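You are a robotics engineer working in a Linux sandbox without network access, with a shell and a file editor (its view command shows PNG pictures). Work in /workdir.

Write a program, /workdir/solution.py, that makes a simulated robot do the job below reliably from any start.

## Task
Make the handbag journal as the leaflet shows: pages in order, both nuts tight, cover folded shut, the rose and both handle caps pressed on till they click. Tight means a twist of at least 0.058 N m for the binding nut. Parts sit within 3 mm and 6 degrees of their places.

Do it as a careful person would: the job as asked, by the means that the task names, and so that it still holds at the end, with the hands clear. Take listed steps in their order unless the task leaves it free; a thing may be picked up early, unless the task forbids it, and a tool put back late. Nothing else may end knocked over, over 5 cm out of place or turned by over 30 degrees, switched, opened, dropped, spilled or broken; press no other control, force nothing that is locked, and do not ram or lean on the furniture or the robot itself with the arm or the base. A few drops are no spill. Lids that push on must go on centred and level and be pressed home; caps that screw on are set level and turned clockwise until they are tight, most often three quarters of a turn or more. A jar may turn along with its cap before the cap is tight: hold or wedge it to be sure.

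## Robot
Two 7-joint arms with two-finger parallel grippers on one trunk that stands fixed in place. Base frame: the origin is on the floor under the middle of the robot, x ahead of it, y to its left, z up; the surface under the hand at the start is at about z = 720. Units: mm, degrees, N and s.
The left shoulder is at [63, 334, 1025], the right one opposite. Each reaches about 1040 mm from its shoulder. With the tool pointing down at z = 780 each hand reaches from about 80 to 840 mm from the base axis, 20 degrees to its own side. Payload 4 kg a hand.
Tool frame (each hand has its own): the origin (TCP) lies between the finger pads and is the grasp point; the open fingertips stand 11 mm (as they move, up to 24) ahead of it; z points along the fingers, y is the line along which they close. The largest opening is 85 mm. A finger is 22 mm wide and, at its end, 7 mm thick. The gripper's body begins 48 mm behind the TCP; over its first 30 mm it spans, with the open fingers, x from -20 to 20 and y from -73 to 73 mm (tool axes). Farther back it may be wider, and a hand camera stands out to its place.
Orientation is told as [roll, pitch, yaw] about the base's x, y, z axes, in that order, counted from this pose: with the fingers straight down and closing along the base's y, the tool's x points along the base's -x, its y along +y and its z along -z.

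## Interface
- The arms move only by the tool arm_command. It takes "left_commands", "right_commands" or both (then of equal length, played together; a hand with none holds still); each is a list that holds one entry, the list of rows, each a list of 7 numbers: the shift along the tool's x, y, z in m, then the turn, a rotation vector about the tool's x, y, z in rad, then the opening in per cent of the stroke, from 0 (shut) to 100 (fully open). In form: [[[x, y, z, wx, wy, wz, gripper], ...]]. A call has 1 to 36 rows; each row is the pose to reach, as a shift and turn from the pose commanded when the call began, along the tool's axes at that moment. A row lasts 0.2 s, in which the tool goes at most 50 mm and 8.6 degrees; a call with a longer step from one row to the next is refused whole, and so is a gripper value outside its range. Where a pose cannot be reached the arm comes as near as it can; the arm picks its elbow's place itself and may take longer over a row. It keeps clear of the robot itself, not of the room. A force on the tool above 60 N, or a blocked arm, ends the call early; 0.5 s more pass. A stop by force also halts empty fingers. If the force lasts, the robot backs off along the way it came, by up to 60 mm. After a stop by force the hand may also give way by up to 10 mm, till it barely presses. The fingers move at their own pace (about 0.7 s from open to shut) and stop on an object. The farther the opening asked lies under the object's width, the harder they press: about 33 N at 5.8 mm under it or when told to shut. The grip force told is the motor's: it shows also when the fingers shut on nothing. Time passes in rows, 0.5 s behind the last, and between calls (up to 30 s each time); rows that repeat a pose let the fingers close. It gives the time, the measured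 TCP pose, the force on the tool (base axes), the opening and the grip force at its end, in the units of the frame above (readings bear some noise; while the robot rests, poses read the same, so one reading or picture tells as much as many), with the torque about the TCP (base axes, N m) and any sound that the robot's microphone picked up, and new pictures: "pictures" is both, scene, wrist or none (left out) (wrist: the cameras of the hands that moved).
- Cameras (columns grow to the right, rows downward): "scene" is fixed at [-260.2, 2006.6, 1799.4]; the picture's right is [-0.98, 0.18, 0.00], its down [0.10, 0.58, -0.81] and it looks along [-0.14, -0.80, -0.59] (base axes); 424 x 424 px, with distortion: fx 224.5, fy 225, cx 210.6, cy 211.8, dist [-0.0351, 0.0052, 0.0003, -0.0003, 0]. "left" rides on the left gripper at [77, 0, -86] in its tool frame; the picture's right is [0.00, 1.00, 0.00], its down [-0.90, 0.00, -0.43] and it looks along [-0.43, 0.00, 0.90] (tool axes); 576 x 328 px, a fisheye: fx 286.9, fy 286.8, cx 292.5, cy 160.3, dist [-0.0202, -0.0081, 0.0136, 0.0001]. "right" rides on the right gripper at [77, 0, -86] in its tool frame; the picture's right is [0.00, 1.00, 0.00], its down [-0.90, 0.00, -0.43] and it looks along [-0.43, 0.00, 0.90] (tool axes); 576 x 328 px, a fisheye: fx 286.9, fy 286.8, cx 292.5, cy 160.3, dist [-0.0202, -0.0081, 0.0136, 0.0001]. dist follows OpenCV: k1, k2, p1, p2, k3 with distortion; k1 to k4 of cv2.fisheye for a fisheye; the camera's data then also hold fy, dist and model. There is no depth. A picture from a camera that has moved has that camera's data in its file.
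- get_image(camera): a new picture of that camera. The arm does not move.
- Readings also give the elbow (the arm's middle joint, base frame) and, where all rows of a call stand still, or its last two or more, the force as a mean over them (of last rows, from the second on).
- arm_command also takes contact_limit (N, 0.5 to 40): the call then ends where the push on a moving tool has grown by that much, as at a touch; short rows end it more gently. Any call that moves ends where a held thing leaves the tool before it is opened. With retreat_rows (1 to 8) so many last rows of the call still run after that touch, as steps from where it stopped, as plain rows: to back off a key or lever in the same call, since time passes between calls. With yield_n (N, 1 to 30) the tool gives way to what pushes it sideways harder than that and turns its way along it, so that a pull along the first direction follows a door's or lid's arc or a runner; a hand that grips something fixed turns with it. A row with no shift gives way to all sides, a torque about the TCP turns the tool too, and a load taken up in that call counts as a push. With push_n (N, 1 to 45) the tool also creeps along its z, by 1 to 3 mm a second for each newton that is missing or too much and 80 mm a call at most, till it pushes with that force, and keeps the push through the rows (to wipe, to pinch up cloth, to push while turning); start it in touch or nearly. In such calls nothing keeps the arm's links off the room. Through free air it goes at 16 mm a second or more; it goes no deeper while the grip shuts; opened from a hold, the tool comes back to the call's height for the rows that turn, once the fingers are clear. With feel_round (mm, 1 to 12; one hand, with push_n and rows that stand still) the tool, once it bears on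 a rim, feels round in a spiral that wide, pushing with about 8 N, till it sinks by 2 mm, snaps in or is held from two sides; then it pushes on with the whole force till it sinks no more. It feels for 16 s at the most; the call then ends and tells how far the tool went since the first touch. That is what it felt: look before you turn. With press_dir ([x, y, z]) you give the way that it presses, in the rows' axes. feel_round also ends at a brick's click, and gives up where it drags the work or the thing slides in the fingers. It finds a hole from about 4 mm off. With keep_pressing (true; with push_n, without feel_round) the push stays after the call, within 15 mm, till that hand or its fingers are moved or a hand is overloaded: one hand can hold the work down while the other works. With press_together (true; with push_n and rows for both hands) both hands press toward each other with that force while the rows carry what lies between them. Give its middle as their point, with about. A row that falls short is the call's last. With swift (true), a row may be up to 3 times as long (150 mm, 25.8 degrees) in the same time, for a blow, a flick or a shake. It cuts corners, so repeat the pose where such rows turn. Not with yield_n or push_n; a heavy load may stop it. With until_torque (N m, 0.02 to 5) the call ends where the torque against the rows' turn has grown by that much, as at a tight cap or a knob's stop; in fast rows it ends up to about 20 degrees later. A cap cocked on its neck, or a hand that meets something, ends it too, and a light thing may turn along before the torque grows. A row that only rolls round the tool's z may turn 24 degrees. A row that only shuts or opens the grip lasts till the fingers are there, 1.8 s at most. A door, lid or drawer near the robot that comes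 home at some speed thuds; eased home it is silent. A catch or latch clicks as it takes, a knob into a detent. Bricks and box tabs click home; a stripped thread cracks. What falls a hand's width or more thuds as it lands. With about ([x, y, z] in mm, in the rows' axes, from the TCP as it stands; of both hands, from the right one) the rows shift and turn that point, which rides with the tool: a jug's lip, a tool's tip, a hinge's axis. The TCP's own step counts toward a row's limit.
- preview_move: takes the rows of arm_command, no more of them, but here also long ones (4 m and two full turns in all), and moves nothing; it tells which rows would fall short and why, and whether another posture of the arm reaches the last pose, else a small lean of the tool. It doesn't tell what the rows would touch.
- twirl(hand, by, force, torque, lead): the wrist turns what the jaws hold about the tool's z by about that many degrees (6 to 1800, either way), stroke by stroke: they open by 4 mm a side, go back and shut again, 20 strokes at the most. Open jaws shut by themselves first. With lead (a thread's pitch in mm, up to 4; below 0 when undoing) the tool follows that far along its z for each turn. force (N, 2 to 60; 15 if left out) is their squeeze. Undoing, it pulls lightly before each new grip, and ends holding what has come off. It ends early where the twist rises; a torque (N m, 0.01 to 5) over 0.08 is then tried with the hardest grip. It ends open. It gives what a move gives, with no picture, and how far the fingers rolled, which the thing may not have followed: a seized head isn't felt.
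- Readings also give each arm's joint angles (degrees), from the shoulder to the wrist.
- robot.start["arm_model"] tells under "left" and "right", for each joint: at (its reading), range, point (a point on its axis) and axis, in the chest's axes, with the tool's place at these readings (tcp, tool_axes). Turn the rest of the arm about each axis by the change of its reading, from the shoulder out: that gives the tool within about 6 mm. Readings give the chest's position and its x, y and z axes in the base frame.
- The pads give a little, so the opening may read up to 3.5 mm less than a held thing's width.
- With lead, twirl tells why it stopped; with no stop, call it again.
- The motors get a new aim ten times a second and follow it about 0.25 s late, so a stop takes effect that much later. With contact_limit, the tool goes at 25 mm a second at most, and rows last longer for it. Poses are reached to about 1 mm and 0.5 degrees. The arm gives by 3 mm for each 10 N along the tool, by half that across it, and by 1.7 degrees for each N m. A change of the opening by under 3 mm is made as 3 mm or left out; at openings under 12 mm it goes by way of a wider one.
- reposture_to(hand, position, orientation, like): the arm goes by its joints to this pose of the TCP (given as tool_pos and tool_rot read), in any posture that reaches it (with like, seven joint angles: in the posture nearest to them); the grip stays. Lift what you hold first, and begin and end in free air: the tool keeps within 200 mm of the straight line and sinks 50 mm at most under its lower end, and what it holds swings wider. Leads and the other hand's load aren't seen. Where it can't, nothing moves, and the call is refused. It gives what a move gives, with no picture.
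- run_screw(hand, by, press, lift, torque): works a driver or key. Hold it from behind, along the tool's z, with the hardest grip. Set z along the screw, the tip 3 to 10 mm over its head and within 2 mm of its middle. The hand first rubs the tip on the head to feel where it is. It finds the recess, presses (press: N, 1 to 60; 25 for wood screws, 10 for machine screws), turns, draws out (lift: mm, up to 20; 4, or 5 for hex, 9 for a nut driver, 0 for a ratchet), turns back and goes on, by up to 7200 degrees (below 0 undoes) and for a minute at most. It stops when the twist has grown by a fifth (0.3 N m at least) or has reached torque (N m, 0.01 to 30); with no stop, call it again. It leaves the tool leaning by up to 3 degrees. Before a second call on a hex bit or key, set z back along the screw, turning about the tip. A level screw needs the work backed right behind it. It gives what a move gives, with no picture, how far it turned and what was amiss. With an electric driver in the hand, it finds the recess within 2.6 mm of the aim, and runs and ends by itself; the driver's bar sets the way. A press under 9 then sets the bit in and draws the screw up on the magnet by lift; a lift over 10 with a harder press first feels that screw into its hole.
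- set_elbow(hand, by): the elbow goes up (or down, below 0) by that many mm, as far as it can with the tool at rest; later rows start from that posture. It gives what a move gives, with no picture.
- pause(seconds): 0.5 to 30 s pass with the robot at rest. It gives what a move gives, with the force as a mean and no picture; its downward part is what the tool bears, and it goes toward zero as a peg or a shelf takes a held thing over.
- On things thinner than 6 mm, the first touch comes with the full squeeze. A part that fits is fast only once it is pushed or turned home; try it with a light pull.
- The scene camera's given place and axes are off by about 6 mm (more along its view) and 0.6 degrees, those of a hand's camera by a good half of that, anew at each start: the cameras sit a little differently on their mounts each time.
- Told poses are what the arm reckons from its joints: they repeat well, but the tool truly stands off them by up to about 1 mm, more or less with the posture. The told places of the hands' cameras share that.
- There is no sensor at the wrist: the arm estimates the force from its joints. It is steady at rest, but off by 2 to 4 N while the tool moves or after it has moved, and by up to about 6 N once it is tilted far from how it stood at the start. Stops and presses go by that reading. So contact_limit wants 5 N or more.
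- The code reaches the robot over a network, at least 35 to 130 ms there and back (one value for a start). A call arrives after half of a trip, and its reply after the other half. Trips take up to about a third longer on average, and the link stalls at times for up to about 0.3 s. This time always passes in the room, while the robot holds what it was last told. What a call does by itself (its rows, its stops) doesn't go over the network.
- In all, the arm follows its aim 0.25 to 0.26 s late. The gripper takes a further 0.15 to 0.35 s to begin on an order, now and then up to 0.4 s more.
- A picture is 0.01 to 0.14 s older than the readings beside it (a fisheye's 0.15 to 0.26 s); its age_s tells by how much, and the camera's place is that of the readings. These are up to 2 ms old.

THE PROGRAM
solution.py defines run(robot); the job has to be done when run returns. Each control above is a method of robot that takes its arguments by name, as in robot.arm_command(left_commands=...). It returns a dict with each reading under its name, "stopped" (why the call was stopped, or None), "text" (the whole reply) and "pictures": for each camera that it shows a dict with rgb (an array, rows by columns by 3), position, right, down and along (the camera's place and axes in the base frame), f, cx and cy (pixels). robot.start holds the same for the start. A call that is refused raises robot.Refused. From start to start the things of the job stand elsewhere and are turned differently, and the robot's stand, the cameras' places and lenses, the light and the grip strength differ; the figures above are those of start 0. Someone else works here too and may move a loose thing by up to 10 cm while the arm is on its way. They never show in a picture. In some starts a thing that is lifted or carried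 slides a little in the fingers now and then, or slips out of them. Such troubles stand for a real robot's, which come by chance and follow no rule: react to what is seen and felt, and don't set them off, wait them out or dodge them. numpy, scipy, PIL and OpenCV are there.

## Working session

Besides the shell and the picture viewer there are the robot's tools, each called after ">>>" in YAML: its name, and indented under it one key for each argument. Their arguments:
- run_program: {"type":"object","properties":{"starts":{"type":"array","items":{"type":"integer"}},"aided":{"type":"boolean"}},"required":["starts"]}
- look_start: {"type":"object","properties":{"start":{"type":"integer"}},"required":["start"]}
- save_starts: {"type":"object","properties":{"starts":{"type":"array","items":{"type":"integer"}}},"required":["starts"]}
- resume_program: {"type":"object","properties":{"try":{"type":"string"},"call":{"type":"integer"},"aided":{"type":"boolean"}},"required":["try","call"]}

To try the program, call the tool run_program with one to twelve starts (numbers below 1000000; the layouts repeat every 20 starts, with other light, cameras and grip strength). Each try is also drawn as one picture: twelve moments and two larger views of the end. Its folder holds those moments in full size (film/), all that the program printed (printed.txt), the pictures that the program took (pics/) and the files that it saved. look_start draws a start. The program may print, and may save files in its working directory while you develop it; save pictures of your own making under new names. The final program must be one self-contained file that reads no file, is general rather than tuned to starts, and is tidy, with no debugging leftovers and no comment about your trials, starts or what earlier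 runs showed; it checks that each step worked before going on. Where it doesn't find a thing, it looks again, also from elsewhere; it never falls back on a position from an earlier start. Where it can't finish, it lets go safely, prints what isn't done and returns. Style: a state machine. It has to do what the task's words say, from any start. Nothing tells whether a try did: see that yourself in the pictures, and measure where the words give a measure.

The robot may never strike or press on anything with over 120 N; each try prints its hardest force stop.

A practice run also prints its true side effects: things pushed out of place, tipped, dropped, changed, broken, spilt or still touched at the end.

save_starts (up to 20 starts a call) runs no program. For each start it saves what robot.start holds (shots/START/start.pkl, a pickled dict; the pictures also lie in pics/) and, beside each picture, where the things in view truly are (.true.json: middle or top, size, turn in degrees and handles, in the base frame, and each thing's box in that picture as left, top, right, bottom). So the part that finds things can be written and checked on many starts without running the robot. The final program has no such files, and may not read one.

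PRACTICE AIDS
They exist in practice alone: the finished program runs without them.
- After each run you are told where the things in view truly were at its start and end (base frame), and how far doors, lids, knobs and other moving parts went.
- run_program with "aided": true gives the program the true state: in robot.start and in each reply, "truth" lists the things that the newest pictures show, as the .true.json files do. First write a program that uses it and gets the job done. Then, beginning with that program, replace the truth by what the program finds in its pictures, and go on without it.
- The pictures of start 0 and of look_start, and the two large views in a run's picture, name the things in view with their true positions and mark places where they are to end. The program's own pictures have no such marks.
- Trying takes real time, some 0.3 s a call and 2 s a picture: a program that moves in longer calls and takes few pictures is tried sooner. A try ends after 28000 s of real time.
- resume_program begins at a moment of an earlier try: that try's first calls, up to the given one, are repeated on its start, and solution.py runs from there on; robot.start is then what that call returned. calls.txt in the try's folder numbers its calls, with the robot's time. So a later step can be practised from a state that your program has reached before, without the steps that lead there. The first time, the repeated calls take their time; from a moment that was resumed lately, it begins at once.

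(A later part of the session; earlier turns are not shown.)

```bash
cd /workdir && cat src/e2_parts.py src/e3_handle.py
```

```text
# ---------------------------------------------------------------- finding nuts, rose and caps

def ring_mask(inner, outer, sector=None):
    """Weights for the mean over a ring of 1 mm cells, or over a sixth of it."""
    cells = plane_grid(-22, 22, -22, 22, 1)
    radius = np.linalg.norm(cells, axis=2)
    mask = np.clip(outer + 0.5 - radius, 0, 1) * np.clip(radius - inner + 0.5, 0, 1)
    if sector is not None:
        mask *= np.degrees(np.arctan2(cells[..., 1], cells[..., 0])) % 360 // 60 == sector
    return mask / mask.sum()


def standout(image, core, inner, outer, spared=0):
    """How far a disc rises over the sectors of a ring round it, but for the highest few."""
    around = np.sort([correlate(image, ring_mask(inner, outer, k)) for k in range(6)], 0)
    return correlate(image, ring_mask(-1, core)) - around[-1 - spared]


def nut_clue(colours):
    body = correlate(colours, ring_mask(3.5, 6.5))
    grey = np.ptp(body, axis=2) < 0.3 * (body.max(2) + 20)
    return standout(-np.log(colours.sum(2) + 30), 1.6, 4, 6) * grey


def rose_clue(colours):
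    pink = colours @ np.float32([1, -1.5, 0.5]) / (colours.sum(2) + 60)
    return 10 * standout(pink, 11, 17, 21, 1) * (correlate(warmth(colours), ring_mask(-1, 11)) < 0.22)


def cap_clue(colours):
    return 3 * standout((colours[..., 1] - colours[..., 2]) / (colours[..., 1:].sum(2) + 30), 5, 10, 14, 1)


class Kind:
    """A kind of round part. Its frame: origin in the middle of its foot, z along its axis."""

    def __init__(self, name, profile, creases, clue, clearance, squeeze):
        self.name, self.profile, self.clue = name, np.array(profile, float), clue
        self.clearance, self.squeeze = clearance, squeeze
        self.radius, self.height = self.profile.max(0)
        self.shape = turned_shape(profile, creases)

    def middle(self, part):
        return apply(part, UP * self.height / 2)

    def lowest(self, part):
        """The height of the part's lowest point."""
        tilt = np.radians(tilt_of(part))
        return part[2, 3] + (self.profile @ (-np.sin(tilt), np.cos(tilt))).min()

    def hold(self, pitch, offset):
        """The tool's pose in the part's frame: pitched about the closing line, and offset from the axis."""
        tip = vec(offset, 0, self.clearance + 11 * np.sin(np.radians(abs(pitch))))
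        return pose(tip, tool(0, (0, pitch, 0))) @ pose(-UP * finger_reach(2 * self.radius))


NUT = Kind("nut", [(6.2, 0), (7, 0.8), (7, 7.2), (6.2, 8)], [(2.5, 8, 90, 90), (2.5, 0, -90, -90)], nut_clue,
           clearance=1.5, squeeze=11)
ROSE = Kind("rose", [(11.9, 0), (11.9, 10.2), (11.2, 11)], [(1.6, 11, 90, 90), (2.5, 0, -90, -90)], rose_clue,
            clearance=2.5, squeeze=0)
CAP = Kind("cap", [(6.5, 0), (6.5, 10.2), (4.8, 11.1), (2.5, 11.8), (0.5, 12)],
           [(6.5, 10.2, 0, 60), (6.5, 0, 0, -90), (2.5, 0, -90, -90)], cap_clue, clearance=3.0, squeeze=0)

STANCES = ([(0, 0), (180, 0)] + [(90, direction) for direction in range(0, 360, 15)]
           + [(tilt, direction) for tilt in (22, 42) for direction in range(0, 360, 30)])


def spot_parts(view, kind):
    """Places in a picture that may hold a part of a kind: (quality, pose) for each."""
    grid, colours, seen = view.overhead(BOARD_Z + 6, 1.0, 1.2)
    clue = kind.clue(colours) * ndimage.binary_erosion(seen, iterations=8)
    return [(clue[cell], pose(grid[cell])) for cell in peaks(clue, 8, 0.15)[:30]]


def fit_part(views, kind, point):
    """A part's pose near a point of the first picture, however it lies, and how well it matches."""
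    pixel = views[0].pixel(point)

    def match(stance, middle, reach):
        return locate(views, pose(middle, turn(toward(stance[1] + 90) * stance[0])) @ pose(-UP * kind.height / 2),
                      kind.shape, reach)

    def best(fits):
        return max(fits, key=lambda fit: fit[1] + 0.06 * (tilt_of(fit[0]) < 1))

    part, _ = best(match((0, 0), views[0].on_plane(pixel, UP * z), 6) for z in np.arange(724, 770, 2.0))
    part, _ = best(match(stance, kind.middle(part) + UP * rise, 3) for stance in STANCES for rise in (-2, 0, 2))
    if kind is NUT and tilt_of(part) > 90:
        part = part @ pose(UP * kind.height, turn((180, 0, 0)))
    sigma = (5, 5, 3, 0, 0, 0) if tilt_of(part) < 1 else (5, 5, 3, 5, 5, 5)
    part, _ = fit_edges(views, part, kind.shape, sigma, (1.2, 0.8))
    return part, locate(views, part, kind.shape, 0.5)[1]


def fit_held(view, kind, part):
    """A held part's pose near a guess, or None. The pads centre it, but it may sit anywhere along them."""
    across = view.hand[:3, 1]

    def centred(guess):
        return moved(guess, across * np.dot(view.hand[:3, 3] - guess[:3, 3], across))

    guesses = [moved(centred(part), np.cross(across, UP) * shift) for shift in np.arange(-4, 4.1, 0.25)]
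    part = max(guesses, key=lambda guess: locate([view], guess, kind.shape, 0, 0.25)[1])
    part, met = fit_edges([view], part, kind.shape, (1, 1, 0, 0, 0, 0), (0.6,))
    return centred(part) if met > 0.6 else None


def height_on_post(view, kind, post, heights):
    """The height over a post's base at which a picture shows a part's foot, or None if the part is not there."""
    scores = [locate([view], pose(post + UP * z), kind.shape, 0.5)[1] for z in heights]
    return heights[np.argmax(scores)] if max(scores) > 0.3 else None


def clutter(view, z):
    """Where a level plane shows edges, or is out of sight: its points, and a value from 0 to 1 for each."""
    grid, colours, seen = view.overhead(z, 1.0, 0.8)
    slopes = np.linalg.norm(np.gradient(blur(np.log(colours + 20), 1.5), axis=(0, 1)), axis=(0, 3))
    return grid, np.where(seen, np.clip(slopes / 0.08 - 0.4, 0, 1), 0.3)

# ---------------------------------------------------------------- finding the handle and the folded bag

def bead_at(run):
    """A bead's centre and the way along the string, at a distance from the handle's apex."""
    angle = np.clip(np.degrees(run / HANDLE_RADIUS), -90, 90)
    along = toward(90 - angle)
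    return (vec(-HANDLE_LEG, 0, 0) + HANDLE_RADIUS * toward(180 - angle)
            + along * (run - np.radians(angle) * HANDLE_RADIUS), along)


BEADS = np.array([bead_at(BEAD_PITCH * (k + 0.5)) for k in range(-14, 14)])
BLUE_BEADS = BEADS[abs(np.arange(-14, 14) + 0.5) % 3 == 0.5, 0]
HANDLE_MIDDLE = vec(-45, 0, 0)
EYELET_RINGS = np.concatenate([circle(vec(0, side * HANDLE_RADIUS, EYELET_THICK / 2), radius)
                               for side in (1, -1) for radius in (3.0, 7.8)])


def handle_shape(eye):
    sight = unit(BEADS[:, 0] - eye)
    across = unit(np.cross(sight, BEADS[:, 1]))
    along = np.cross(across, sight)
    rims = [np.stack([BEADS[:, 0] + BEAD_RADIUS * (c * across + s * along), c * along - s * across], 1)
            for c, s, _ in map(toward, (-40, 0, 40, 140, 180, 220))]
    return np.concatenate([EYELET_RINGS, *rims])


def spot_handle(view, hidden):
    """The handle's rough pose anywhere in a picture, by its blue beads, and how well it matches."""
    cells = plane_grid(-90, 90, -90, 90, 1.5) + HANDLE_MIDDLE
    beads = np.exp(-(np.linalg.norm(cells[:, :, None] - BLUE_BEADS, axis=3).min(2) / 3.5) ** 2)
    grid, colours, seen = view.overhead(BLOCK_Z + 2, 1.5)
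    blue = np.minimum(standout(-warmth(colours), 1.7, 4.5, 7, 1) / 0.05, 1) * (seen & ~hidden(grid))
    middle, score = best_match(np.maximum(blue, 0), grid, beads / beads.sum(), np.arange(0, 360, 2.0))
    return middle @ pose(-HANDLE_MIDDLE), score


def bead_marks(view, handle):
    """The blue beads that a picture shows near their expected places, and their pixels."""
    places, found = [], []
    for bead in BLUE_BEADS[abs(BLUE_BEADS[:, 1]) > BEAD_PITCH]:
        grid = apply(handle, bead) + plane_grid(-18, 18, -18, 18, 1)
        colours, seen = view.sample(grid)
        blue = np.pad(standout(-warmth(colours), 3, 7, 10, 1)[9:-9, 9:-9], 9)
        cell = np.unravel_index(blue.argmax(), blue.shape)
        if blue[cell] > 0.015 and seen[12:-12, 12:-12].all():
            places.append(bead)
            found.append(grid[cell])
    return np.reshape(places, (-1, 3)), view.pixel(np.reshape(found, (-1, 3)))


def fit_handle(views, handle, sigma=ANY_WAY):
    """The handle's pose near a guess, or None."""
    for _ in range(2):
        marks = [(view, *bead_marks(view, handle)) for view in views]
        if sum(len(places) for _, places, _ in marks) < 4:
            return None
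        handle = adjust(handle, lambda guess: 0.5 * mark_errors(marks, guess), sigma)
    handle, met = fit_edges(views, handle, handle_shape, sigma, (2, 1.5, 1, 0.8))
    return handle if met > 0.7 else None


EAR_EDGES = np.concatenate([segment((*a, 0) * vec(1, side, 1), (*b, 0) * vec(1, side, 1), 1.0) for side in (1, -1)
                            for a, b in (((-20.3, 66.3), (-23.2, 75.5)), ((-25, 76.5), (-42, 76.5)),
                                         ((-43.6, 75.5), (-44.7, 64.3)))])
PIN_SHAPE = turned_shape([(2.5, 6), (2.5, PIN_HEIGHT - 2.5), (1.4, PIN_HEIGHT)], [(1.4, PIN_HEIGHT, 90, 90)])


def bag_shape(eye):
    """What shows of the back panel once the cover is folded: its two ears and their pins."""
    return np.concatenate([EAR_EDGES] + [PIN_SHAPE(eye - pin)[::2] + [pin, 0 * UP] for pin in EAR_PINS])


def fit_bag(view, bag, reach=8.0):
    """The folded bag's pose near a guess, or None."""
    bag, _ = locate([view], bag, bag_shape, reach, 0.5, np.arange(-reach / 2, reach / 2 + 0.1, 0.4))
    bag, met = fit_edges([view], bag, bag_shape, ON_LEVEL, (1.0, 0.7))
    return bag if met > 0.5 else None
```

```bash
cd /workdir && cat src/f_arm.py
```

```text
# ---------------------------------------------------------------- the arms

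class Trouble(Exception):
    """A step did not go as it should; back names an earlier state that has to be done again."""

    def __init__(self, message, back=None):
        super().__init__(message)
        self.back = back


TRAVEL_Z = 815.0
STROKE = 85.0
ALL_YAWS = np.arange(0, 360, 15.0)
HAND_HULL = np.array([(102, y, z) for y in (-25, 25) for z in (-70, -110)]
                     + [(x, y, -48) for x in (-20, 20) for y in (-73, 73)]
                     + [55 * toward(angle) + UP * z for angle in ALL_YAWS for z in (-130, -310)])


class Arm:
    """One arm: its measured pose, the pose last commanded, its camera and what it holds."""

    def __init__(self, robot, name):
        self.robot, self.name = robot, name
        self.side = 1 if name == "left" else -1
        self.shoulder = (np.array(robot.start["chest position"])
                         + robot.start["arm_model"][name]["point"][1])
        self.correction = np.zeros(7)
        self.bias = np.eye(4)    # turns a true pose into the one that this arm measures
        self.fence = np.inf      # x of the leaflet's foot
        self.held = None         # a held thing's pose in the tool frame
        self.origin = None       # the tool pose in which it was picked up
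        self.pressing = False    # the fingers hold the cover down
        self.clicked = False
        self.opening = STROKE
        self.adopt(robot.start)

    def read(self, reply):
        self.reply = reply
        angles = Rotation.from_euler("xyz", reply[self.name + "_tool_rot"], degrees=True)
        self.pose = pose(reply[self.name + "_tool_pos"], angles.as_matrix() @ TOOL_DOWN)
        self.width = reply[self.name + "_width"]
        self.joints = reply[self.name + "_joint angles"]
        self.clicked |= any(sound in reply.get("text", "").partition("heard:")[2] for sound in ("snap", "click"))

    def adopt(self, reply):
        """Takes the measured pose as the commanded one, after a call that found its own way."""
        self.read(reply)
        self.aim = self.pose
        wound = self.bearing(self.pose) - 180 - self.side * self.joints[6]
        self.yaw = wound + wrap(yaw_and_lean(self.pose)[0] - wound)

    def view(self):
        return View(self.reply["pictures"][self.name], self.pose, self.width, self.correction)

    def load(self):
        """Where the held thing is."""
        return self.pose @ self.held

    def putting(self, place):
        """The tool pose that brings the held thing to a place."""
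        return place @ inverse(self.held)

    # -- which poses suit the arm

    def bearing(self, target):
        """The direction of the forearm as the leant tool sees it; the last joint turns from there."""
        reach = apply(target, (0, 0, -310)) - self.shoulder
        bend = np.arccos(np.clip((norm(reach) ** 2 + 314 ** 2 - 421 ** 2) / (628 * norm(reach)), -1, 1))
        slope = min(bend - np.arcsin(unit(reach)[2]), 1.2)
        forearm = toward(heading(reach)) * np.cos(slope) - UP * np.sin(slope)
        return heading(turn(-yaw_and_lean(target)[1]) @ forearm)

    def strain(self, target):
        """By how many mm the wrist would be outside its comfortable distance from the shoulder."""
        distance = norm(apply(target, (0, 0, -310)) - self.shoulder)
        return max(0.0, distance - 712, 275 - distance)

    def awkward(self, target):
        """A cost for strain, for a wrist near its stop and for a hand near the leaflet."""
        x, _, z = apply(target, HAND_HULL).T
        room = abs(wrap(yaw_and_lean(target)[0] - self.bearing(target)))
        return self.strain(target) + 2 * max(0, 30 - room) + max(0, (x - 0.36 * (z - TABLE_Z)).max() - self.fence)

    def effort(self, target):
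        return self.awkward(target) + norm(yaw_and_lean(target)[1]) / 4 + abs(self.winding(target) - self.yaw) / 40

    def eased(self, target, point):
        """The pose, leant about a point as little as brings it into comfortable reach."""
        axis = unit(np.cross(UP, point - self.shoulder))
        for angle in sorted(range(-45, 46, 2), key=abs):
            if self.strain(target) == 0:
                break
            leant = pose(point, turn(axis * angle)) @ moved(target, -point)
            if self.strain(leant) == 0:
                return leant
        return target

    def winding(self, *targets):
        """The yaw of the first target, in the turn that leaves the wrist most room for them all."""
        yaws = np.unwrap([yaw_and_lean(target)[0] for target in targets], period=360)
        offsets = np.unwrap([yaw - self.bearing(target) for yaw, target in zip(yaws, targets)], period=360)
        middle = (offsets.min() + offsets.max()) / 2
        return yaws[0] + wrap(middle + 180) - 180 - middle

    # -- moves

    def play(self, rows, loaded=False, **options):
        """Runs rows (pose, yaw in full turns); gives why they stopped early, or None.

        loaded says that the tool presses on something and so stands off its commanded pose.
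        """
        while rows:
            batch, rows = rows[:36], rows[36:]
            steps = [inverse(self.aim) @ row for row, _ in batch]
            commands = [[*map(float, s[:3, 3] / 1000), *map(float, np.radians(rotvec_of(s))),
                         self.opening / STROKE * 100] for s in steps]
            extra = {k: v for k, v in options.items() if not (rows and k == "pictures")}
            reply = self.robot.arm_command(**{self.name + "_commands": [commands]}, **extra)
            self.read(reply)
            self.aim, self.yaw = batch[-1]
            stopped = reply["stopped"] or ("out of reach" if "out of reach" in reply["text"] else None)
            distance, angle = gap(self.aim, self.pose)
            if stopped or not loaded and (distance > 2 or angle > 1):
                self.adopt(reply)
            if stopped:
                return stopped
        return None

    def move(self, *targets, opening=None, step=45.0, yaw=None, rest=0, **options):
        """Goes through the targets in straight lines; yaw names the last one's yaw in full turns."""
        if opening is not None:
            self.opening = float(np.clip(opening, 0, STROKE))
        rows = []
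        position, (_, lean), angle = self.aim[:3, 3], yaw_and_lean(self.aim), self.yaw
        for target in targets:
            new_angle, new_lean = yaw_and_lean(target)
            near = angle if yaw is None or target is not targets[-1] else yaw
            new_angle = near + wrap(new_angle - near)
            count = int(np.ceil(max(norm(target[:3, 3] - position) / step, 1,
                                    np.hypot(new_angle - angle, 1.3 * norm(new_lean - lean)) / 7.5)))
            for k in np.arange(1, count + 1) / count:
                row_angle = angle + k * (new_angle - angle)
                rows.append((pose(position + k * (target[:3, 3] - position),
                                  tool(row_angle, lean + k * (new_lean - lean))), row_angle))
            position, lean, angle = target[:3, 3], new_lean, new_angle
        return self.play(rows + (rows[-1:] or [(self.aim, self.yaw)]) * rest, **options)

    def go(self, *targets, **options):
        """A move that must get there."""
        stopped = self.move(*targets, **options)
        if stopped:
            raise Trouble(f"the {self.name} arm stopped: {stopped}")

    def roll(self, by, **options):
        """Turns the upright tool about its axis in the fastest rows; clockwise is below 0."""
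        angles = np.linspace(0, by, int(np.ceil(abs(by) / 23.5)) + 1)[1:]
        return self.play([(self.aim @ flat((0, 0, 0), -angle), self.yaw + angle) for angle in angles], **options)

    def settle(self, target, **options):
        """Goes to a pose, so that the next move takes out what the motors leave over."""
        self.go(target, rest=1, **options)
        self.aim = self.pose

    def travel(self, target, *later, height=TRAVEL_Z, opening=None, step=45.0, **options):
        """Goes up, across and down to a pose, with the wrist turned to suit the later poses too."""
        height = max(height, min(self.aim[2, 3], target[2, 3]))
        if self.aim[2, 3] < height - 1:
            self.go(at_height(self.aim, height), step=20)
        self.pressing = False
        above = at_height(target, max(height, target[2, 3]))
        low = target[2, 3] < height
        self.go(above, yaw=self.winding(target, *later), opening=opening, step=step, **({} if low else options))
        if low:
            self.go(target, step=20, **options)

    def shoot(self, target=None, *later, **options):
        """A picture from a pose, taken once the arm has come to rest."""
        if target is None:
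            self.go(rest=1, pictures="wrist")
        else:
            self.travel(target, *later, rest=3, pictures="wrist", **options)
        return self.view()

    def look(self, point, height, yaws=ALL_YAWS, aside=0.2):
        """A picture of a point from a height over it, with the camera aside by a share of that height."""
        poses = [self.eased(pose(point + UP * (height - 86) + toward(yaw) * (77 - aside * height), tool(yaw)), point)
                 for yaw in yaws]
        return self.shoot(min(poses, key=self.effort), opening=STROKE)

    def grip(self, opening):
        self.move(opening=opening, rest=1, loaded=True)

    def touch(self, *targets):
        """Moves gently through some poses; tells whether something was met on the way."""
        stopped = self.move(*targets, step=2.0, contact_limit=6.0)
        if stopped and "force" not in stopped and "blocked" not in stopped:
            raise Trouble(f"the {self.name} arm stopped: {stopped}")
        return stopped is not None

    def push(self, force, rows=10, **options):
        """Presses straight down with a force."""
        self.move(rest=rows, push_n=force, press_dir=[float(c) for c in -self.aim[2, :3]], **options)
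        self.adopt(self.reply)

    def press_home(self, forces):
        """Presses harder and harder till it clicks, and eases off."""
        for force in forces:
            if not self.clicked:
                self.push(force)
        self.push(3, rows=5)

    def pick(self, thing, grasp, width, squeeze, clear, slack):
        """Takes a thing of a width from a height clear over its grasp; the floor may be slack higher than thought."""
        advance = finger_reach(width) - finger_reach(self.opening)
        self.settle(raised(grasp, clear + 3), step=20)
        if self.touch(raised(grasp, clear), grasp):
            if self.pose[2, 3] > grasp[2, 3] + slack:
                raise Trouble("the fingers met something before they were round the part")
            self.go(raised(self.aim, advance + 0.8))
        self.grip(squeeze)
        if not width - 3.5 < self.width < width + 2 or self.width < squeeze + 0.5:
            raise Trouble("the fingers did not close on the part")
        self.held, self.origin = inverse(self.pose) @ thing, self.pose

    def release(self, by=10.0, rise=45.0):
        self.held = None
        self.grip(self.width + by)
        self.go(raised(self.aim, rise), step=12)

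    def withdraw(self):
        """After trouble: puts back what is still held, and lifts the hand clear."""
        self.adopt(self.reply)
        if self.held is not None and self.width > self.opening + 0.5:
            self.travel(raised(self.origin, 12), height=max(self.aim[2, 3] + 10, 800), step=25)
            self.touch(self.origin)
        if self.held is not None or self.aim[2, 3] < TRAVEL_Z and not self.pressing:
            self.release(6)

    def park(self):
        if self.side * self.aim[1, 3] < 480 or self.aim[2, 3] < 880:
            yaw = np.clip(self.yaw, -280, -80)
            self.travel(pose((400, 520 * self.side, 900), tool(yaw)), height=860, opening=STROKE)

    def straighten(self):
        """Brings the arm into its usual posture, with the elbow over the line to the hand."""
        if self.joints[1] < 0 or abs(self.joints[2]) > 100:
            target = pose((450, self.pose[1, 3], max(1000, self.pose[2, 3] - 50)), tool(-90))
            azimuth = heading(target[:3, 3] - self.shoulder)
            self.adopt(self.robot.reposture_to(
                hand=self.name, position=[float(c) for c in target[:3, 3]], orientation=[0, 0, -90],
                like=[-self.side * azimuth, 35, 0, 95, 0, 50, self.side * (azimuth - 90)]))
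```

```bash
cd /workdir && cat src/g_bench.py
```

```text
# ---------------------------------------------------------------- finding and handling things

class State(Enum):
    SURVEY = "finding the cover and the pressing block"
    SEAT_COVER = "laying the cover on the block"
    CALIBRATE = "measuring the cameras against the cover"
    STACK_PAGES = "stacking the pages"
    SET_NUTS = "setting the nuts on their posts"
    TIGHTEN_NUTS = "tightening the nuts"
    MAKE_ROOM = "making room to fold"
    FOLD_FRONT = "folding the front panel"
    FOLD_FLAP = "folding the flap"
    PRESS_ROSE = "pressing the rose on"
    LAY_HANDLE = "laying the handle on its pins"
    PRESS_CAPS = "pressing the caps on"
    DONE = "done"


ACROSS = (165.0, 180.0, 195.0)      # yaws at which the picture's long side lies along the bench
FLAP_V = 32.0                       # where along its width the flap is folded and held


class Bench:
    """What is known of the things on the bench, and the skills to find, take and press them."""

    def __init__(self, robot):
        self.robot = robot
        self.left, self.right = Arm(robot, "left"), Arm(robot, "right")
        self.block = self.cover = self.handle = None
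        self.calibrated = self.folded = False
        self.unpressed = False      # a part sits on its post but has not clicked yet
        self.pages = {}
        self.leads = {NUT: [], ROSE: [], CAP: []}

    def use(self, arm):
        """Gets the other arm out of the way, unless it is holding the cover down."""
        other = self.right if arm is self.left else self.left
        if not other.pressing:
            other.park()
        return arm

    def on_cover(self, arm, point, yaw=0.0):
        """A pose in the cover's frame, as an arm measures it."""
        return arm.bias @ self.cover @ flat(point, yaw)

    def seat(self):
        return self.block @ flat((SEAT_ON_BLOCK, 0, CARD))

    def sweep(self, side, near=None):
        """Points from over which the whole bench is seen: those nearest a point, or on one side, first."""
        points = [self.block[:3, 3] + (x, side * y, BOARD_Z - BLOCK_Z) for y in (320, 30, -240) for x in (-140, 20)]
        return points if near is None else sorted(points, key=lambda point: norm(point - near))

    # -- the cover

    def find_cover(self):
        """Looks for the open cover, at its last place first."""
        arm = self.use(self.left)
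        points = [vec(x, y, BLOCK_Z) for x in (560, 400) for y in (100, 350, -150)]
        if self.cover is not None:
            points.insert(0, apply(self.cover, (20, 0, 0)))
        for point in points:
            view = arm.look(point, 265, ACROSS)
            cover, score = spot_cover(view)
            if score > 0.38:
                cover = fit_cover([view], cover, ANY_WAY)
                if cover is not None:
                    self.cover = cover
                    return view
        raise Trouble("the cover was not found")

    def find_block(self, view):
        """Looks again from over where the block seems to be, till it is in the middle of the picture."""
        for point in (vec(*self.cover[:2, 3], BLOCK_Z) + (0, y, 0) for y in (-200, 200, 0)):
            for _ in range(3):
                block, score = spot_block(view, self.cover)
                if score < 0.3:
                    break
                if abs(block[1, 3] - view.position[1]) < 45 and score > 0.38:
                    self.block = block
                    self.left.fence = self.right.fence = block[0, 3] + 125
                    return
                view = self.left.look(block[:3, 3], 265, ACROSS)
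            view = self.left.look(point, 265, ACROSS)
        raise Trouble("the pressing block was not found")

    def track(self, arm, view):
        """Brings the cover's pose up to date from a close picture."""
        guess = arm.bias @ self.cover
        cover = fit_bag(view, guess) if self.folded else fit_cover([view], guess, ON_LEVEL)
        if cover is None:
            raise Trouble("the cover is not where it was", None if self.folded else State.SEAT_COVER)
        self.cover = inverse(arm.bias) @ cover

    # -- pages and handle

    def find_pages(self, names):
        arm, finds = self.use(self.left), []
        row = [self.block[:3, 3] + (-165, y, 0) for y in (95, -95)]
        for point in row + self.sweep(1):
            finds += [find for find in spot_pages(arm.look(point, 250, ACROSS))
                      if gap(find[1], self.on_cover(arm, (PAGE_SEAT, 0, 0)))[0] > 25]
            finds = distinct(finds, 25)
            if len(finds) >= len(names):
                self.pages = name_pages(finds, names)
                return
        raise Trouble("not all pages were found")

    def find_handle(self):
        arm = self.use(self.right)
        points = [self.block[:3, 3] + (20, y, 0) for y in (-300, -150)] + self.sweep(-1)
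        if self.handle is not None:
            points.insert(0, apply(self.handle, HANDLE_MIDDLE))
        for point in points:
            view = arm.look(point, 240, ACROSS)
            handle, score = spot_handle(view, lambda grid: under_cover(self.cover, grid) & (not self.folded))
            self.handle = fit_handle([view], handle) if score > 0.4 else None
            if self.handle is not None:
                return
        raise Trouble("the handle was not found")

    def take_handle(self, place):
        """Takes the handle by the apex of its arc, in the way that suits a place for it too."""
        arm, doubt = self.right, 0 if self.calibrated else 9
        hold = min((pose(HANDLE_APEX + UP * (finger_reach(9) - 5), tool(yaw)) for yaw in (90, -90)),
                   key=lambda hold: arm.awkward(self.handle @ hold) + arm.awkward(place @ hold))
        view = arm.shoot(raised(self.handle @ hold, 45), place @ hold, opening=28 + doubt)
        handle = fit_handle([view], self.handle)
        if handle is None:
            raise Trouble("the handle is not where it was")
        self.handle = handle
        arm.pick(handle, raised(handle @ hold, -doubt), 2 * BEAD_RADIUS, 0, clear=16 + 2 * doubt, slack=4 + 2 * doubt)

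    def crowding(self, handle, height):
        """Whether the handle lies on the cover's seat, or higher than a height where the flap is hooked."""
        u, v, z = apply(inverse(self.seat()) @ handle, BEADS[:, 0]).T
        return ((u > -165) & (u < 200) & (abs(v) < 78) | (u > -225) & (abs(v - FLAP_V) < 28) & (z > height)).any()

    def clear_handle(self, height):
        """Moves the handle away from the block if it is in the way; tells whether it was."""
        self.find_handle()
        if not self.crowding(self.handle, height):
            return False
        place = at_height(levelled(self.handle), BOARD_Z + BEAD_RADIUS)
        while self.crowding(moved(place, 12 * self.block[:3, 0]), -np.inf):
            place = moved(place, -5 * self.block[:3, 0])
        arm = self.right
        self.take_handle(place)
        arm.travel(arm.putting(at_height(place, BLOCK_Z + BEAD_RADIUS + 4)), height=790, step=25)
        arm.touch(arm.putting(at_height(place, BLOCK_Z + BEAD_RADIUS)))
        arm.release()
        self.handle = place
        return True

    # -- nuts, rose and caps

    def arm_for(self, kind):
        return self.use(self.right if kind is CAP else self.left)

    def loose(self, point, view=None):
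        """Whether a loose part may lie at a point: not on the leaflet, nor at or behind a post or an eyelet."""
        fittings = apply(self.cover, POST_POINTS if self.folded else [*POST_POINTS, *EYELETS])
        if view is not None:
            fittings = view.on_plane(view.pixel(fittings), point)
        return point[0] < self.block[0, 3] + 135 and np.linalg.norm((fittings - point)[:, :2], axis=1).min() > 9

    def note_leads(self, view, kind):
        leads = []
        for clue, spot in spot_parts(view, kind):
            if self.loose(spot[:3, 3], view):
                shape = locate([view], raised(spot, -kind.height / 2), kind.shape, 3)[1]
                leads.append((min(clue, 0.7) + shape - 0.4 * under_cover(self.cover, spot[:3, 3]), spot))
        self.leads[kind] = distinct(self.leads[kind] + leads, 12)

    def inspect(self, arm, kind, lead):
        """Looks closely at a lead from two sides; gives the part's pose and the pictures, or None."""
        views = [arm.look(lead[:3, 3], 150)]
        spots = [spot[:3, 3] for _, spot in spot_parts(views[0], kind) if norm((spot - lead)[:2, 3]) < 14]
        if not spots:
            self.note_leads(views[0], kind)
            return None
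        views.append(arm.look(spots[0], 135, arm.yaw + vec(-120, -90, 90, 120), aside=0.5))
        part, score = fit_part(views, kind, spots[0])
        if tilt_of(part) > 10 and score > 0.2:
            first = arm.yaw
            views += [arm.look(kind.middle(part), 125, [first + by], aside=0.6) for by in (-120, 120)]
            part, score = fit_part(views, kind, spots[0])
        if min(locate([view], part, kind.shape, 0.5)[1] for view in views[:2]) < 0.15:
            self.note_leads(views[-1], kind)
            return None
        return (part, views) if score > 0.33 and self.loose(part[:3, 3]) else None

    def find_part(self, kind):
        """Follows up the leads for a kind of part, sweeping the bench for more; the find stays the first lead."""
        arm, refuted = self.arm_for(kind), []
        last = self.leads[kind][0][1][:3, 3] if self.leads[kind] else None
        for count, point in enumerate([None, *self.sweep(arm.side, last)]):
            if point is not None:
                self.note_leads(arm.look(point, 230, ACROSS), kind)
            while self.leads[kind] and self.leads[kind][0][0] > (1.05, 1.05, 1.05, 0.95, 0.95, 0.95, 0.3)[count]:
                lead = self.leads[kind].pop(0)[1]
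                if len(refuted) > 15 or any(norm((lead - other)[:2, 3]) < 8 for other in refuted):
                    continue
                found = self.inspect(arm, kind, lead)
                if found:
                    self.leads[kind].insert(0, (2.0, pose(kind.middle(found[0]))))
                    return found
                refuted.append(lead)
        raise Trouble(f"no loose {kind.name} was found")

    def take_part(self, arm, kind, part, views, grasp, *later):
        """Looks once more from just over a grasp, and takes the part."""
        view = arm.shoot(raised(grasp, 32), *later, opening=2 * kind.radius + 16)
        seen, score = locate([view], part, kind.shape, 3, 0.25)
        if score < 0.27:
            raise Trouble(f"the {kind.name} is not where it was")
        if gap(seen, part)[0] < 1.2:
            seen, _ = fit_edges([view, *views], seen, kind.shape, (3, 3, 2, 0, 0, 0), (0.8,))
        arm.pick(seen, moved(grasp, (seen - part)[:3, 3]), 2 * kind.radius, kind.squeeze,
                 clear=kind.height + 2, slack=3 if tilt_of(part) < 10 else 7)

    def restage(self, kind, part, views):
        """Sets a part down on a free spot nearby, turned as far toward upright as one grasp allows."""
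        arm, tilt = self.arm_for(kind), tilt_of(part)
        middle, floor = kind.middle(part), kind.lowest(part)
        grid, busy = clutter(views[0], floor)
        options = []
        for direction in [heading(part[:3, 2])] if 10 < tilt < 170 else ALL_YAWS:
            for camera, lean in ((camera, lean) for camera in (180, 0) for lean in (-20, -10, 0, 8, 15, 25)):
                tip = vec(*middle[:2], floor + 1 + 11 * np.sin(np.radians(abs(lean)))) + toward(direction) * tilt / 40
                grasp = (pose(tip, tool(direction + camera, toward(direction + 90) * lean))
                         @ pose(-UP * finger_reach(2 * kind.radius)))
                by = min(tilt, lean + (55 if camera else 10))
                cost = arm.awkward(grasp) + self.fouling(grid, busy, kind, grasp) + abs(lean - tilt / 6) / 4
                options.append((cost + 30 * (40 < tilt - by < 90), grasp, toward(direction + 90) * -by))
        _, grasp, righting = min(options, key=lambda option: option[0])
        stance = turn(righting) @ part[:3, :3]
        u, v, _ = np.moveaxis(apply(inverse(self.seat()), grid), -1, 0)
        cost = (ndimage.maximum_filter(blur(busy, 4), 35) + np.linalg.norm(grid - middle, axis=2) / 300
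                + ((u > -230) & (u < 230) & (abs(v) < 105)) - np.linalg.norm(grid - arm.shoulder, axis=2).clip(0, 440) / 150)
        spot = grid[np.unravel_index(cost.argmin(), cost.shape)]
        places = [pose(spot, turn(UP * yaw) @ stance) for yaw in ALL_YAWS]
        hold = inverse(part) @ grasp
        place = min(places, key=lambda place: arm.awkward(place @ hold)
                    - norm(apply(place @ hold, (0, 0, -150)) - self.block[:3, 3]) / 20)
        place = raised(place, TABLE_Z - 1 - kind.lowest(place))
        self.take_part(arm, kind, part, views, grasp)
        arm.travel(arm.putting(raised(place, 20)), height=795, step=20)
        arm.touch(arm.putting(place))
        self.leads[kind][0] = (2.0, pose(kind.middle(arm.load())))
        arm.release(14)

    @staticmethod
    def fouling(grid, busy, kind, grasp):
        """A cost for whatever shows where the fingers would come down."""
        centre = apply(grasp, UP * finger_reach(2 * kind.radius))
        along, across, _ = np.moveaxis(abs((grid - centre) @ turn(UP * heading(grasp[:3, 1]))), -1, 0)
        return 150 * busy[(across < 13) & (along > kind.radius + 4) & (along < kind.radius + 19)].mean()

    def holds(self, kind, seats):
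        """The ways (cost, pose, hold) to hold a part at some seats, each a pose, some pitches and an offset."""
        arm = self.right if kind is CAP else self.left
        return [(arm.awkward(seat @ kind.hold(pitch, offset)) + abs(pitch) / 2, seat, kind.hold(pitch, offset))
                for seat, pitches, offset in seats for pitch in pitches]

    def fetch(self, kind, seats):
        """Takes a loose part for the most convenient of some seats, and gives that seat's pose."""
        for _ in range(5):
            part, views = self.find_part(kind)
            if tilt_of(part) < 10:
                break
            self.restage(kind, part, views)
        else:
            raise Trouble(f"the {kind.name} would not stand upright")
        arm = self.arm_for(kind)
        grid, busy = clutter(views[0], part[2, 3] + 3)
        turns = [flat(part[:3, 3], yaw) for yaw in ALL_YAWS]
        fouling = [self.fouling(grid, busy, kind, turned @ kind.hold(0, 0)) for turned in turns]
        options = [(cost + foul + arm.awkward(turned @ hold)
                    + abs(arm.winding(turned @ hold) - arm.winding(seat @ hold)) / 60, turned, hold, seat)
                   for cost, seat, hold in self.holds(kind, seats) for turned, foul in zip(turns, fouling)]
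        _, part, hold, seat = min(options, key=lambda option: option[0])
        self.take_part(arm, kind, part, views, part @ hold)
        return seat

    def bring(self, arm, kind, seat, top, height):
        """Carries the held part over a post whose top is at a height, and sets it on; gives its foot's height."""
        place = inverse(arm.bias @ self.cover) @ seat
        view = arm.shoot(arm.putting(at_height(seat, self.cover[2, 3] + top + 35)), height=height, step=25)
        part = fit_held(view, kind, arm.load())
        if part is None or abs(np.dot((part - arm.load())[:3, 3], arm.pose[:3, 0])) > 1.5:
            raise Trouble(f"the {kind.name} has slid in the fingers")
        arm.held = inverse(arm.pose) @ part
        self.track(arm, view)
        base = arm.bias @ self.cover @ at_height(place, 0)
        arm.settle(arm.putting(raised(base, top + 5)), step=15)
        arm.touch(*(arm.putting(raised(base, height)) for height in (top + 2, place[2, 3] - 0.5)))
        if self.foot(arm) > top - 2:
            arm.push(9, feel_round=2.5)
            arm.push(3)
        if self.foot(arm) > top - 2:
            raise Trouble(f"the {kind.name} did not go on its post")

    def foot(self, arm):
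        """The held part's height over the back panel."""
        return apply(inverse(arm.bias @ self.cover) @ arm.load(), (0, 0, 0))[2]

    def press_on(self, kind, seats, top, height):
        """Sets a part on its post and presses till it clicks: in the fingers first, then from on top."""
        arm = self.arm_for(kind)
        arm.clicked = False
        if not self.unpressed:
            self.bring(arm, kind, self.fetch(kind, seats), top, height)
            self.unpressed = True
            self.leads[kind].pop(0)
            arm.press_home((12, 19, 25))
            arm.release(6, rise=kind.height + 12)
        if not arm.clicked:
            _, seat, hold = min(self.holds(kind, seats), key=lambda option: option[0])
            tips = raised(seat @ hold, kind.height - kind.clearance + finger_reach(0) - finger_reach(2 * kind.radius))
            arm.travel(raised(tips, 12), height=height, opening=0)
            arm.settle(raised(tips, 8))
            self.unpressed = arm.touch(raised(tips, 6), raised(tips, -2))
            if self.unpressed:
                arm.press_home((22, 30, 38, 45))
            arm.go(raised(arm.aim, 25), step=10)
        if not arm.clicked:
            raise Trouble(f"the {kind.name} did not click")
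        self.unpressed = False

    # -- holding and folding the cover

    def finger(self, arm, u, v, z, width=0.0, outer=True, lean=49):
        """The leant hand whose lower finger has its tip's inner or outer corner at a point of the cover."""
        return (self.on_cover(arm, (u, v, z)) @ pose((0, 0, 0), tool(90, (0, arm.side * lean, 0)))
                @ pose((0, arm.side * (width / 2 + 4 * outer), -finger_reach(width))))

    def corner(self, arm):
        """Where on the cover the shut fingers' lower corner is."""
        return apply(inverse(arm.bias @ self.cover) @ arm.pose, (0, -4 * arm.side, finger_reach(0)))

    def hold_down(self, u, v):
        """Holds the open cover on the block with the right hand's shut fingers."""
        arm = self.right
        arm.travel(self.finger(arm, u, v, 12), height=790, opening=0)
        if not arm.touch(self.finger(arm, u, v, -4)) or abs(self.corner(arm)[2]) > 3:
            raise Trouble("the fingers did not come down on the cover")
        arm.go(raised(arm.aim, -2.5), loaded=True)
        arm.pressing = True

    def lead_panel(self, arm, v, width, path):
        """Leads a panel along a path: the angles of its strip and of itself, and the finger's place on it."""
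        strip = SPINE_WIDTH if arm.side > 0 else STRIP_WIDTH
        points = [vec(SPINE_HINGE, -CARD / 2, 0) + strip * toward(first) + run * toward(second)
                  + CARD / 2 * toward(second - 90) for first, second, run in path]
        arm.go(*(self.finger(arm, arm.side * u, v, z, width, outer=second > 130)
                 for (u, z, _), (_, second, _) in zip(points, path)), step=8, opening=width, loaded=True)

    def hook_panel(self, arm, v, width, end):
        """Gets the lower finger under the end of a panel that overhangs the block."""
        def at(depth, z):
            return self.finger(arm, end - arm.side * depth, v, z, width, outer=False)

        arm.travel(at(-9, 20), opening=width)
        arm.settle(at(-9, -2.6), step=6)
        arm.go(at(3, -2.8), at(6, -2.3), at(9, 0), at(12, 4), step=2.5)

    def close_panel(self, arm, v, width, last, u, shut):
        """Shuts the fingers over a panel and presses it down till its eyelet is over the clasp post.

        The strip leans in too far as it is led, so the panel is drawn back while it rests on the post's tip.
        """
        for opening in np.linspace(width, 0, int(width / 25) + 2)[1:]:
            self.lead_panel(arm, v, opening, [last])
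        arm.go(self.finger(arm, u, v, shut + 10), step=3)
        for drag in (5, 3, -10, 8, None):
            if not arm.touch(self.finger(arm, self.corner(arm)[0], v, shut - 5)):
                raise Trouble("the panel did not come along")
            if self.corner(arm)[2] < shut:
                arm.go(raised(arm.aim, -2), loaded=True)
                arm.pressing = True
                return
            if drag:
                arm.go(raised(arm.aim, -1), moved(arm.aim, arm.side * drag * self.cover[:3, 0] - UP),
                       step=1, loaded=True)
                arm.adopt(arm.reply)
        raise Trouble("the eyelet did not go over the clasp post")
```

```bash
cd /workdir && cat src/h_job.py
```

```text
# ---------------------------------------------------------------- the job

FRONT_RISE = ((5, 5, 86), (10, 10, 82), (20, 20, 74), (30, 30, 70), (45, 45, 67), (60, 60, 64), (75, 75, 61),
              (90, 90, 58), (95, 100, 54), (98, 110, 48), (101, 120, 38))
FRONT_OVER = ((101, 130, 32), (101, 140, 28), (101, 150, 26))
FLAP_PATH = ((8, 9, 42), (16, 18, 39), (28, 31, 36), (42, 46, 33), (56, 62, 31), (70, 77, 30), (84, 92, 29),
             (95, 107, 27), (97, 120, 25), (97, 135, 24), (97, 150, 22))
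PITCHES = (0, -6, 6, -12, 12, -18, 18)
STROKE_TURN, STROKES, TIGHT = 260.0, 6, 0.11
TRIES = 6


class Job(Bench):
    """One method for each state. It does one piece of work, checks it, and gives the next state."""

    def __init__(self, robot):
        super().__init__(robot)
        self.first_views = [self.left.view(), self.right.view()]
        self.missing_pages = list(PAGE_ORDER)
        self.bare_posts, self.loose_nuts, self.bare_pins = [0, 1], {}, [1, 0]

    def survey(self):
        cover, score = max(map(spot_cover, self.first_views), key=lambda find: find[1])
        if self.cover is None and score > 0.38:
            self.cover = cover
        self.right.straighten()
        self.right.park()
        self.left.straighten()
        self.find_block(self.find_cover())
        return State.SEAT_COVER

    def seat_cover(self):
        self.find_cover()
        offset = inverse(self.seat()) @ self.cover
        if abs(offset[0, 3]) < 15 and abs(offset[1, 3]) < 7 and abs(yaw_of(offset)) < 5 and tilt_of(offset) < 2:
            self.cover = at_height(levelled(self.cover), BLOCK_Z + CARD)
            return State.CALIBRATE
        if self.clear_handle(np.inf):
            return State.SEAT_COVER
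        arm = self.use(self.left)
        hold = pose(CLASP_POST + UP * (12 + finger_reach(5)), tool(0))
        by = 90 - yaw_of(self.cover) % 360
        midway = flat(self.seat()[:3, 3] - (35, 0, 0), yaw_of(self.cover) + by / 2)
        view = arm.shoot(raised(self.cover @ hold, 45), midway @ hold, self.seat() @ hold, opening=26)
        self.cover = fit_cover([view], self.cover, ANY_WAY)
        if self.cover is None:
            raise Trouble("the cover is not where it was")
        arm.pick(self.cover, self.cover @ hold, 5, 0, clear=28, slack=3)
        arm.go(arm.putting(at_height(self.cover, 765)), step=8)
        arm.go(*(arm.putting(at_height(place, 765)) for place in (midway, self.seat())), step=20)
        arm.go(arm.putting(raised(self.seat(), 15)), step=8, rest=3, pictures="wrist")
        held = fit_cover([arm.view()], arm.load(), ANY_WAY)
        if held is not None:
            arm.held = inverse(arm.pose) @ held
        arm.settle(arm.putting(raised(self.seat(), 8)), step=8)
        arm.touch(arm.putting(raised(self.seat(), -14)))
        self.cover = self.seat()
        arm.release(14)
        return State.SEAT_COVER

    def calibrate(self):
        if not self.calibrated:
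            covers = [self.calibrate_arm(self.use(arm)) for arm in (self.right, self.left)]
            self.cover, self.right.bias = covers[1], covers[0] @ inverse(covers[1])
            self.calibrated = True
            self.find_block(self.find_cover())
            return State.SEAT_COVER
        self.cover = at_height(self.cover, self.cover_z)
        return State.STACK_PAGES

    def calibrate_arm(self, arm):
        """Feels for the cover's height, then finds the camera's errors from six pictures; gives the cover's pose."""
        centre = apply(self.cover, (10, 0, 0))
        views = [arm.shoot(arm.eased(pose(centre + shift, tool(yaw)), centre), opening=STROKE) for shift, yaw in
                 (((0, 0, 170), -90), ((0, 70, 85), -90), ((0, -70, 85), -120), ((0, 0, 85), -180),
                  ((0, 0, 85), -260), ((-30, 30, 75), -240))]
        feeler = arm.eased(pose(centre + UP * finger_reach(0), tool(-180)), centre)
        shut = arm.shoot(raised(feeler, 12), height=800, opening=0)
        if not arm.touch(raised(feeler, -6)):
            raise Trouble("the cover was not felt", State.SEAT_COVER)
        self.cover_z = apply(arm.pose, [(x, y, finger_reach(0)) for x in (-9, 9) for y in (-4, 4)])[:, 2].min()
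        arm.go(raised(arm.aim, 50), step=15)
        found = calibrate(views, shut, at_height(self.cover, self.cover_z), arm.correction)
        if found is None:
            raise Trouble("the cover's print was not found in all pictures", State.SEAT_COVER)
        arm.correction = found[0]
        return levelled(found[1])

    def stack_pages(self):
        if not self.missing_pages:
            return State.SET_NUTS
        arm, name = self.use(self.left), self.missing_pages[0]
        if name not in self.pages:
            self.find_pages(self.missing_pages)
        page = self.pages.pop(name)
        level = PAGE_THICK * (len(PAGE_ORDER) - len(self.missing_pages) + 1)
        seat = self.on_cover(arm, (PAGE_SEAT, 0, level))
        hold = min((pose((0, 40 * end, finger_reach(PAGE_WIDTH) - 5), tool(90 * end)) for end in (1, -1)),
                   key=lambda hold: arm.awkward(page @ hold) + arm.awkward(seat @ hold))
        view = arm.shoot(raised(page @ hold, 40), seat @ hold, height=800, opening=PAGE_WIDTH + 12)
        page = fit_page(view, page, (30, 30, 8, 1, 1, 30))
        if page is None:
            raise Trouble(f"the {name} page is not where it was")
        page = levelled(page) if tilt_of(page) < 2.5 else page
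        arm.pick(page, page @ hold, PAGE_WIDTH, PAGE_WIDTH - 2, clear=9, slack=4)
        over = BINDING_HEIGHT + PAGE_THICK - level
        view = arm.shoot(arm.putting(raised(seat, over + 8)), height=800, step=25)
        page = fit_page(view, arm.load(), (10, 10, 2, 2, 2, 5))
        if page is None:
            raise Trouble(f"the {name} page has slid in the fingers")
        arm.held = inverse(arm.pose) @ page
        self.track(arm, view)
        seat = self.on_cover(arm, (PAGE_SEAT, 0, level))
        arm.settle(arm.putting(raised(seat, over + 4)))
        arm.touch(*(arm.putting(raised(seat, height)) for height in (over + 1.5, 3)))
        if arm.load()[2, 3] > seat[2, 3] + 7:
            raise Trouble(f"the {name} page did not go over the posts")
        arm.release(rise=30)
        page = fit_page(arm.shoot(), seat, (5, 5, 5, 1, 1, 5), reach=2)
        if page is None or gap(page, seat)[0] > 2.5:
            raise Trouble(f"the {name} page does not lie on the stack")
        self.missing_pages.pop(0)
        return State.STACK_PAGES

    def nut_height(self, post):
        """The height of the nut on a binding post, or None if there is none."""
        arm = self.left
        view = arm.look(self.on_cover(arm, BINDING_POSTS[post] + UP * NUT_LOOSE)[:3, 3], 130, (-120, -90, -60), 0.6)
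        self.track(arm, view)
        return height_on_post(view, NUT, self.on_cover(arm, BINDING_POSTS[post])[:3, 3], np.arange(12, 25, 0.25))

    def set_nuts(self):
        if not self.bare_posts:
            return State.TIGHTEN_NUTS
        arm, post = self.left, self.bare_posts[0]
        self.right.park()
        seats = [(self.on_cover(arm, BINDING_POSTS[post] + UP * NUT_LOOSE, yaw), PITCHES, 0) for yaw in (150, 180, 210)]
        self.bring(arm, NUT, self.fetch(NUT, seats), BINDING_HEIGHT, 800)
        arm.release(rise=30)
        self.leads[NUT].pop(0)
        height = self.nut_height(post)
        if height is None or height > NUT_LOOSE + 2:
            raise Trouble("the nut does not sit on its post")
        self.loose_nuts[self.bare_posts.pop(0)] = 0
        return State.SET_NUTS

    def tighten_nuts(self):
        if not self.loose_nuts:
            return State.MAKE_ROOM
        arm, post = self.left, min(self.loose_nuts)
        if not self.right.pressing:
            self.hold_down(-68, 0)
        height = self.nut_height(post)
        if height is None:
            del self.loose_nuts[post]
            self.bare_posts.append(post)
            raise Trouble("a nut has come off its post", State.SET_NUTS)

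        def grasp():
            foot = NUT_LOOSE - self.loose_nuts[post] * STROKE_TURN / 360 * NUT_PITCH
            upright = self.on_cover(arm, BINDING_POSTS[post] + UP * foot) @ NUT.hold(0, 0)
            return pose(upright[:3, 3], tool(arm.bearing(upright) - 180 + STROKE_TURN / 2))

        arm.travel(raised(grasp(), 12), height=800, opening=22)
        arm.settle(grasp(), step=6)
        while self.loose_nuts[post] < STROKES:
            arm.grip(NUT.squeeze)
            if arm.width < NUT.squeeze + 0.5:
                raise Trouble("the fingers did not close on the nut")
            arm.go(raised(arm.aim, -1), loaded=True)
            stopped = arm.roll(-STROKE_TURN, loaded=True)
            self.loose_nuts[post] += 1
            arm.grip(22)
            if stopped or arm.roll(STROKE_TURN):
                raise Trouble("the wrist was stopped while it turned the nut")
            arm.settle(grasp())
        stops = 0
        for _ in range(4):
            arm.adopt(self.robot.twirl(hand=arm.name, by=720, force=15, lead=NUT_PITCH, torque=TIGHT))
            stops += "twist" in (arm.reply["stopped"] or "")
            if stops == 2:
                break
        arm.release(4, rise=30)
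        height = self.nut_height(post)
        if stops < 2 or height is None or height > NUT_TIGHT + 1.5:
            raise Trouble("the nut is not tight on the pages")
        del self.loose_nuts[post]
        return State.TIGHTEN_NUTS

    def make_room(self):
        """Sees to it that nothing is in the way of the folding fingers, and that the rose is ready to be taken."""
        self.right.park()
        part, views = self.find_part(ROSE)
        u, v, _ = apply(inverse(self.cover), part[:3, 3])
        if tilt_of(part) > 10 or u < 220 and abs(v) < 30 or under_cover(self.cover, part[:3, 3], 12):
            self.restage(ROSE, part, views)
            return State.MAKE_ROOM
        return State.MAKE_ROOM if self.clear_handle(2 - BEAD_RADIUS) else State.FOLD_FRONT

    def fold_front(self):
        self.right.park()
        arm = self.left
        if not self.folded:
            self.track(arm, arm.look(apply(self.cover, (0, 0, 0)), 170, (-120, -90)))
        arm.travel(self.finger(arm, 190, 0, 40, STROKE, outer=False))
        self.hold_down(-44, 25)
        self.folded = True
        self.hook_panel(arm, 0, STROKE, 175)
        self.lead_panel(arm, 0, STROKE, FRONT_RISE)
        self.hold_down(-75, 25)
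        self.lead_panel(arm, 0, STROKE, FRONT_OVER)
        self.close_panel(arm, 0, STROKE, (101, 148, 26), 26, 26.5)
        return State.FOLD_FLAP

    def fold_flap(self):
        arm = self.right
        self.hook_panel(arm, FLAP_V, 56, -137)
        self.lead_panel(arm, FLAP_V, 56, FLAP_PATH)
        self.close_panel(arm, FLAP_V, 56, (97, 148, 22), -29.5, 29.5)
        u, _, z = self.corner(arm)
        arm.go(self.finger(arm, u, FLAP_V, z - 2, lean=60), loaded=True)
        self.left.go(moved(self.left.aim, 25 * self.cover[:3, 0] + 25 * UP), step=5)
        self.left.pressing = False
        return State.PRESS_ROSE

    def press_rose(self):
        arm = self.left
        seats = [(self.on_cover(arm, CLASP_POST + UP * ROSE_HOME, 180), (0, -6, -12, -18), 0)]
        self.press_on(ROSE, seats, CLASP_HEIGHT, 820)
        arm.park()
        self.right.go(moved(self.right.aim, 20 * UP - 25 * self.cover[:3, 0]), step=5)
        self.right.pressing = False
        return State.LAY_HANDLE

    def bag_view(self):
        """A picture of the folded bag from straight above, with its pose brought up to date."""
        arm = self.use(self.right)
        view = arm.look(self.on_cover(arm, HANDLE_SEAT[:3, 3])[:3, 3], 175, (-90, -270), aside=0.1)
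        self.track(arm, view)
        return view

    def lay_handle(self):
        arm = self.right
        self.bag_view()
        seat = arm.bias @ self.cover @ HANDLE_SEAT
        self.find_handle()
        self.take_handle(seat)
        view = arm.shoot(arm.putting(raised(seat, PIN_HEIGHT + 8)), height=800, step=25)
        handle = fit_handle([view], arm.load(), (5, 5, 2, 4, 4, 3))
        if handle is None:
            raise Trouble("the handle has slid in the fingers")
        arm.held = inverse(arm.pose) @ handle
        arm.settle(arm.putting(raised(seat, PIN_HEIGHT + 4)))
        arm.touch(*(arm.putting(raised(seat, height)) for height in (PIN_HEIGHT + 1.5, 1.5)))
        arm.release()
        self.handle = seat
        view = self.bag_view()
        seat = arm.bias @ self.cover @ HANDLE_SEAT
        handle = fit_handle([view], seat)
        if handle is None or max(gap(handle @ pose((0, v, 0)), seat @ pose((0, v, 0)))[0]
                                 for v in (-HANDLE_RADIUS, HANDLE_RADIUS)) > 3:
            raise Trouble("the handle's eyelets are not down on both pins")
        return State.PRESS_CAPS

    def press_caps(self):
        if not self.bare_pins:
            return State.DONE
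        arm, pin = self.right, EAR_PINS[self.bare_pins[0]]
        outward = np.sign(pin[1]) * 105
        seats = [(self.on_cover(arm, pin + UP * CAP_HOME, outward), (0, -6, 6, -12, 12, 18), 4),
                 (self.on_cover(arm, pin + UP * CAP_HOME, outward + 180), (0, -6, 6, -12, 12, -18), -4)]
        self.press_on(CAP, seats, PIN_HEIGHT, 805)
        self.bare_pins.pop(0)
        return State.PRESS_CAPS

    def recover(self, everything=False):
        """Puts back what is held and lifts the hands clear; a hand that holds the cover down stays, till the end."""
        for arm in (self.left, self.right):
            arm.pressing &= not everything
            try:
                if not arm.pressing:
                    arm.withdraw()
            except (Trouble, self.robot.Refused):
                arm.held = None
                arm.grip(arm.width + 10)


def run(robot):
    job, state, visits = Job(robot), State.SURVEY, Counter()
    while state is not State.DONE and visits[state] < TRIES:
        try:
            state = getattr(job, state.name.lower())()
        except (Trouble, robot.Refused) as trouble:
            print(f"Trouble while {state.value}: {trouble}")
            visits[state] += 1
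            job.recover()
            state = getattr(trouble, "back", None) or state
    job.recover(everything=True)
    job.left.park()
    job.right.park()
    if state is State.DONE:
        print("The journal is finished.")
    else:
        print("Not done:", ", ".join(later.value for later in list(State)[list(State).index(state):-1]))
```

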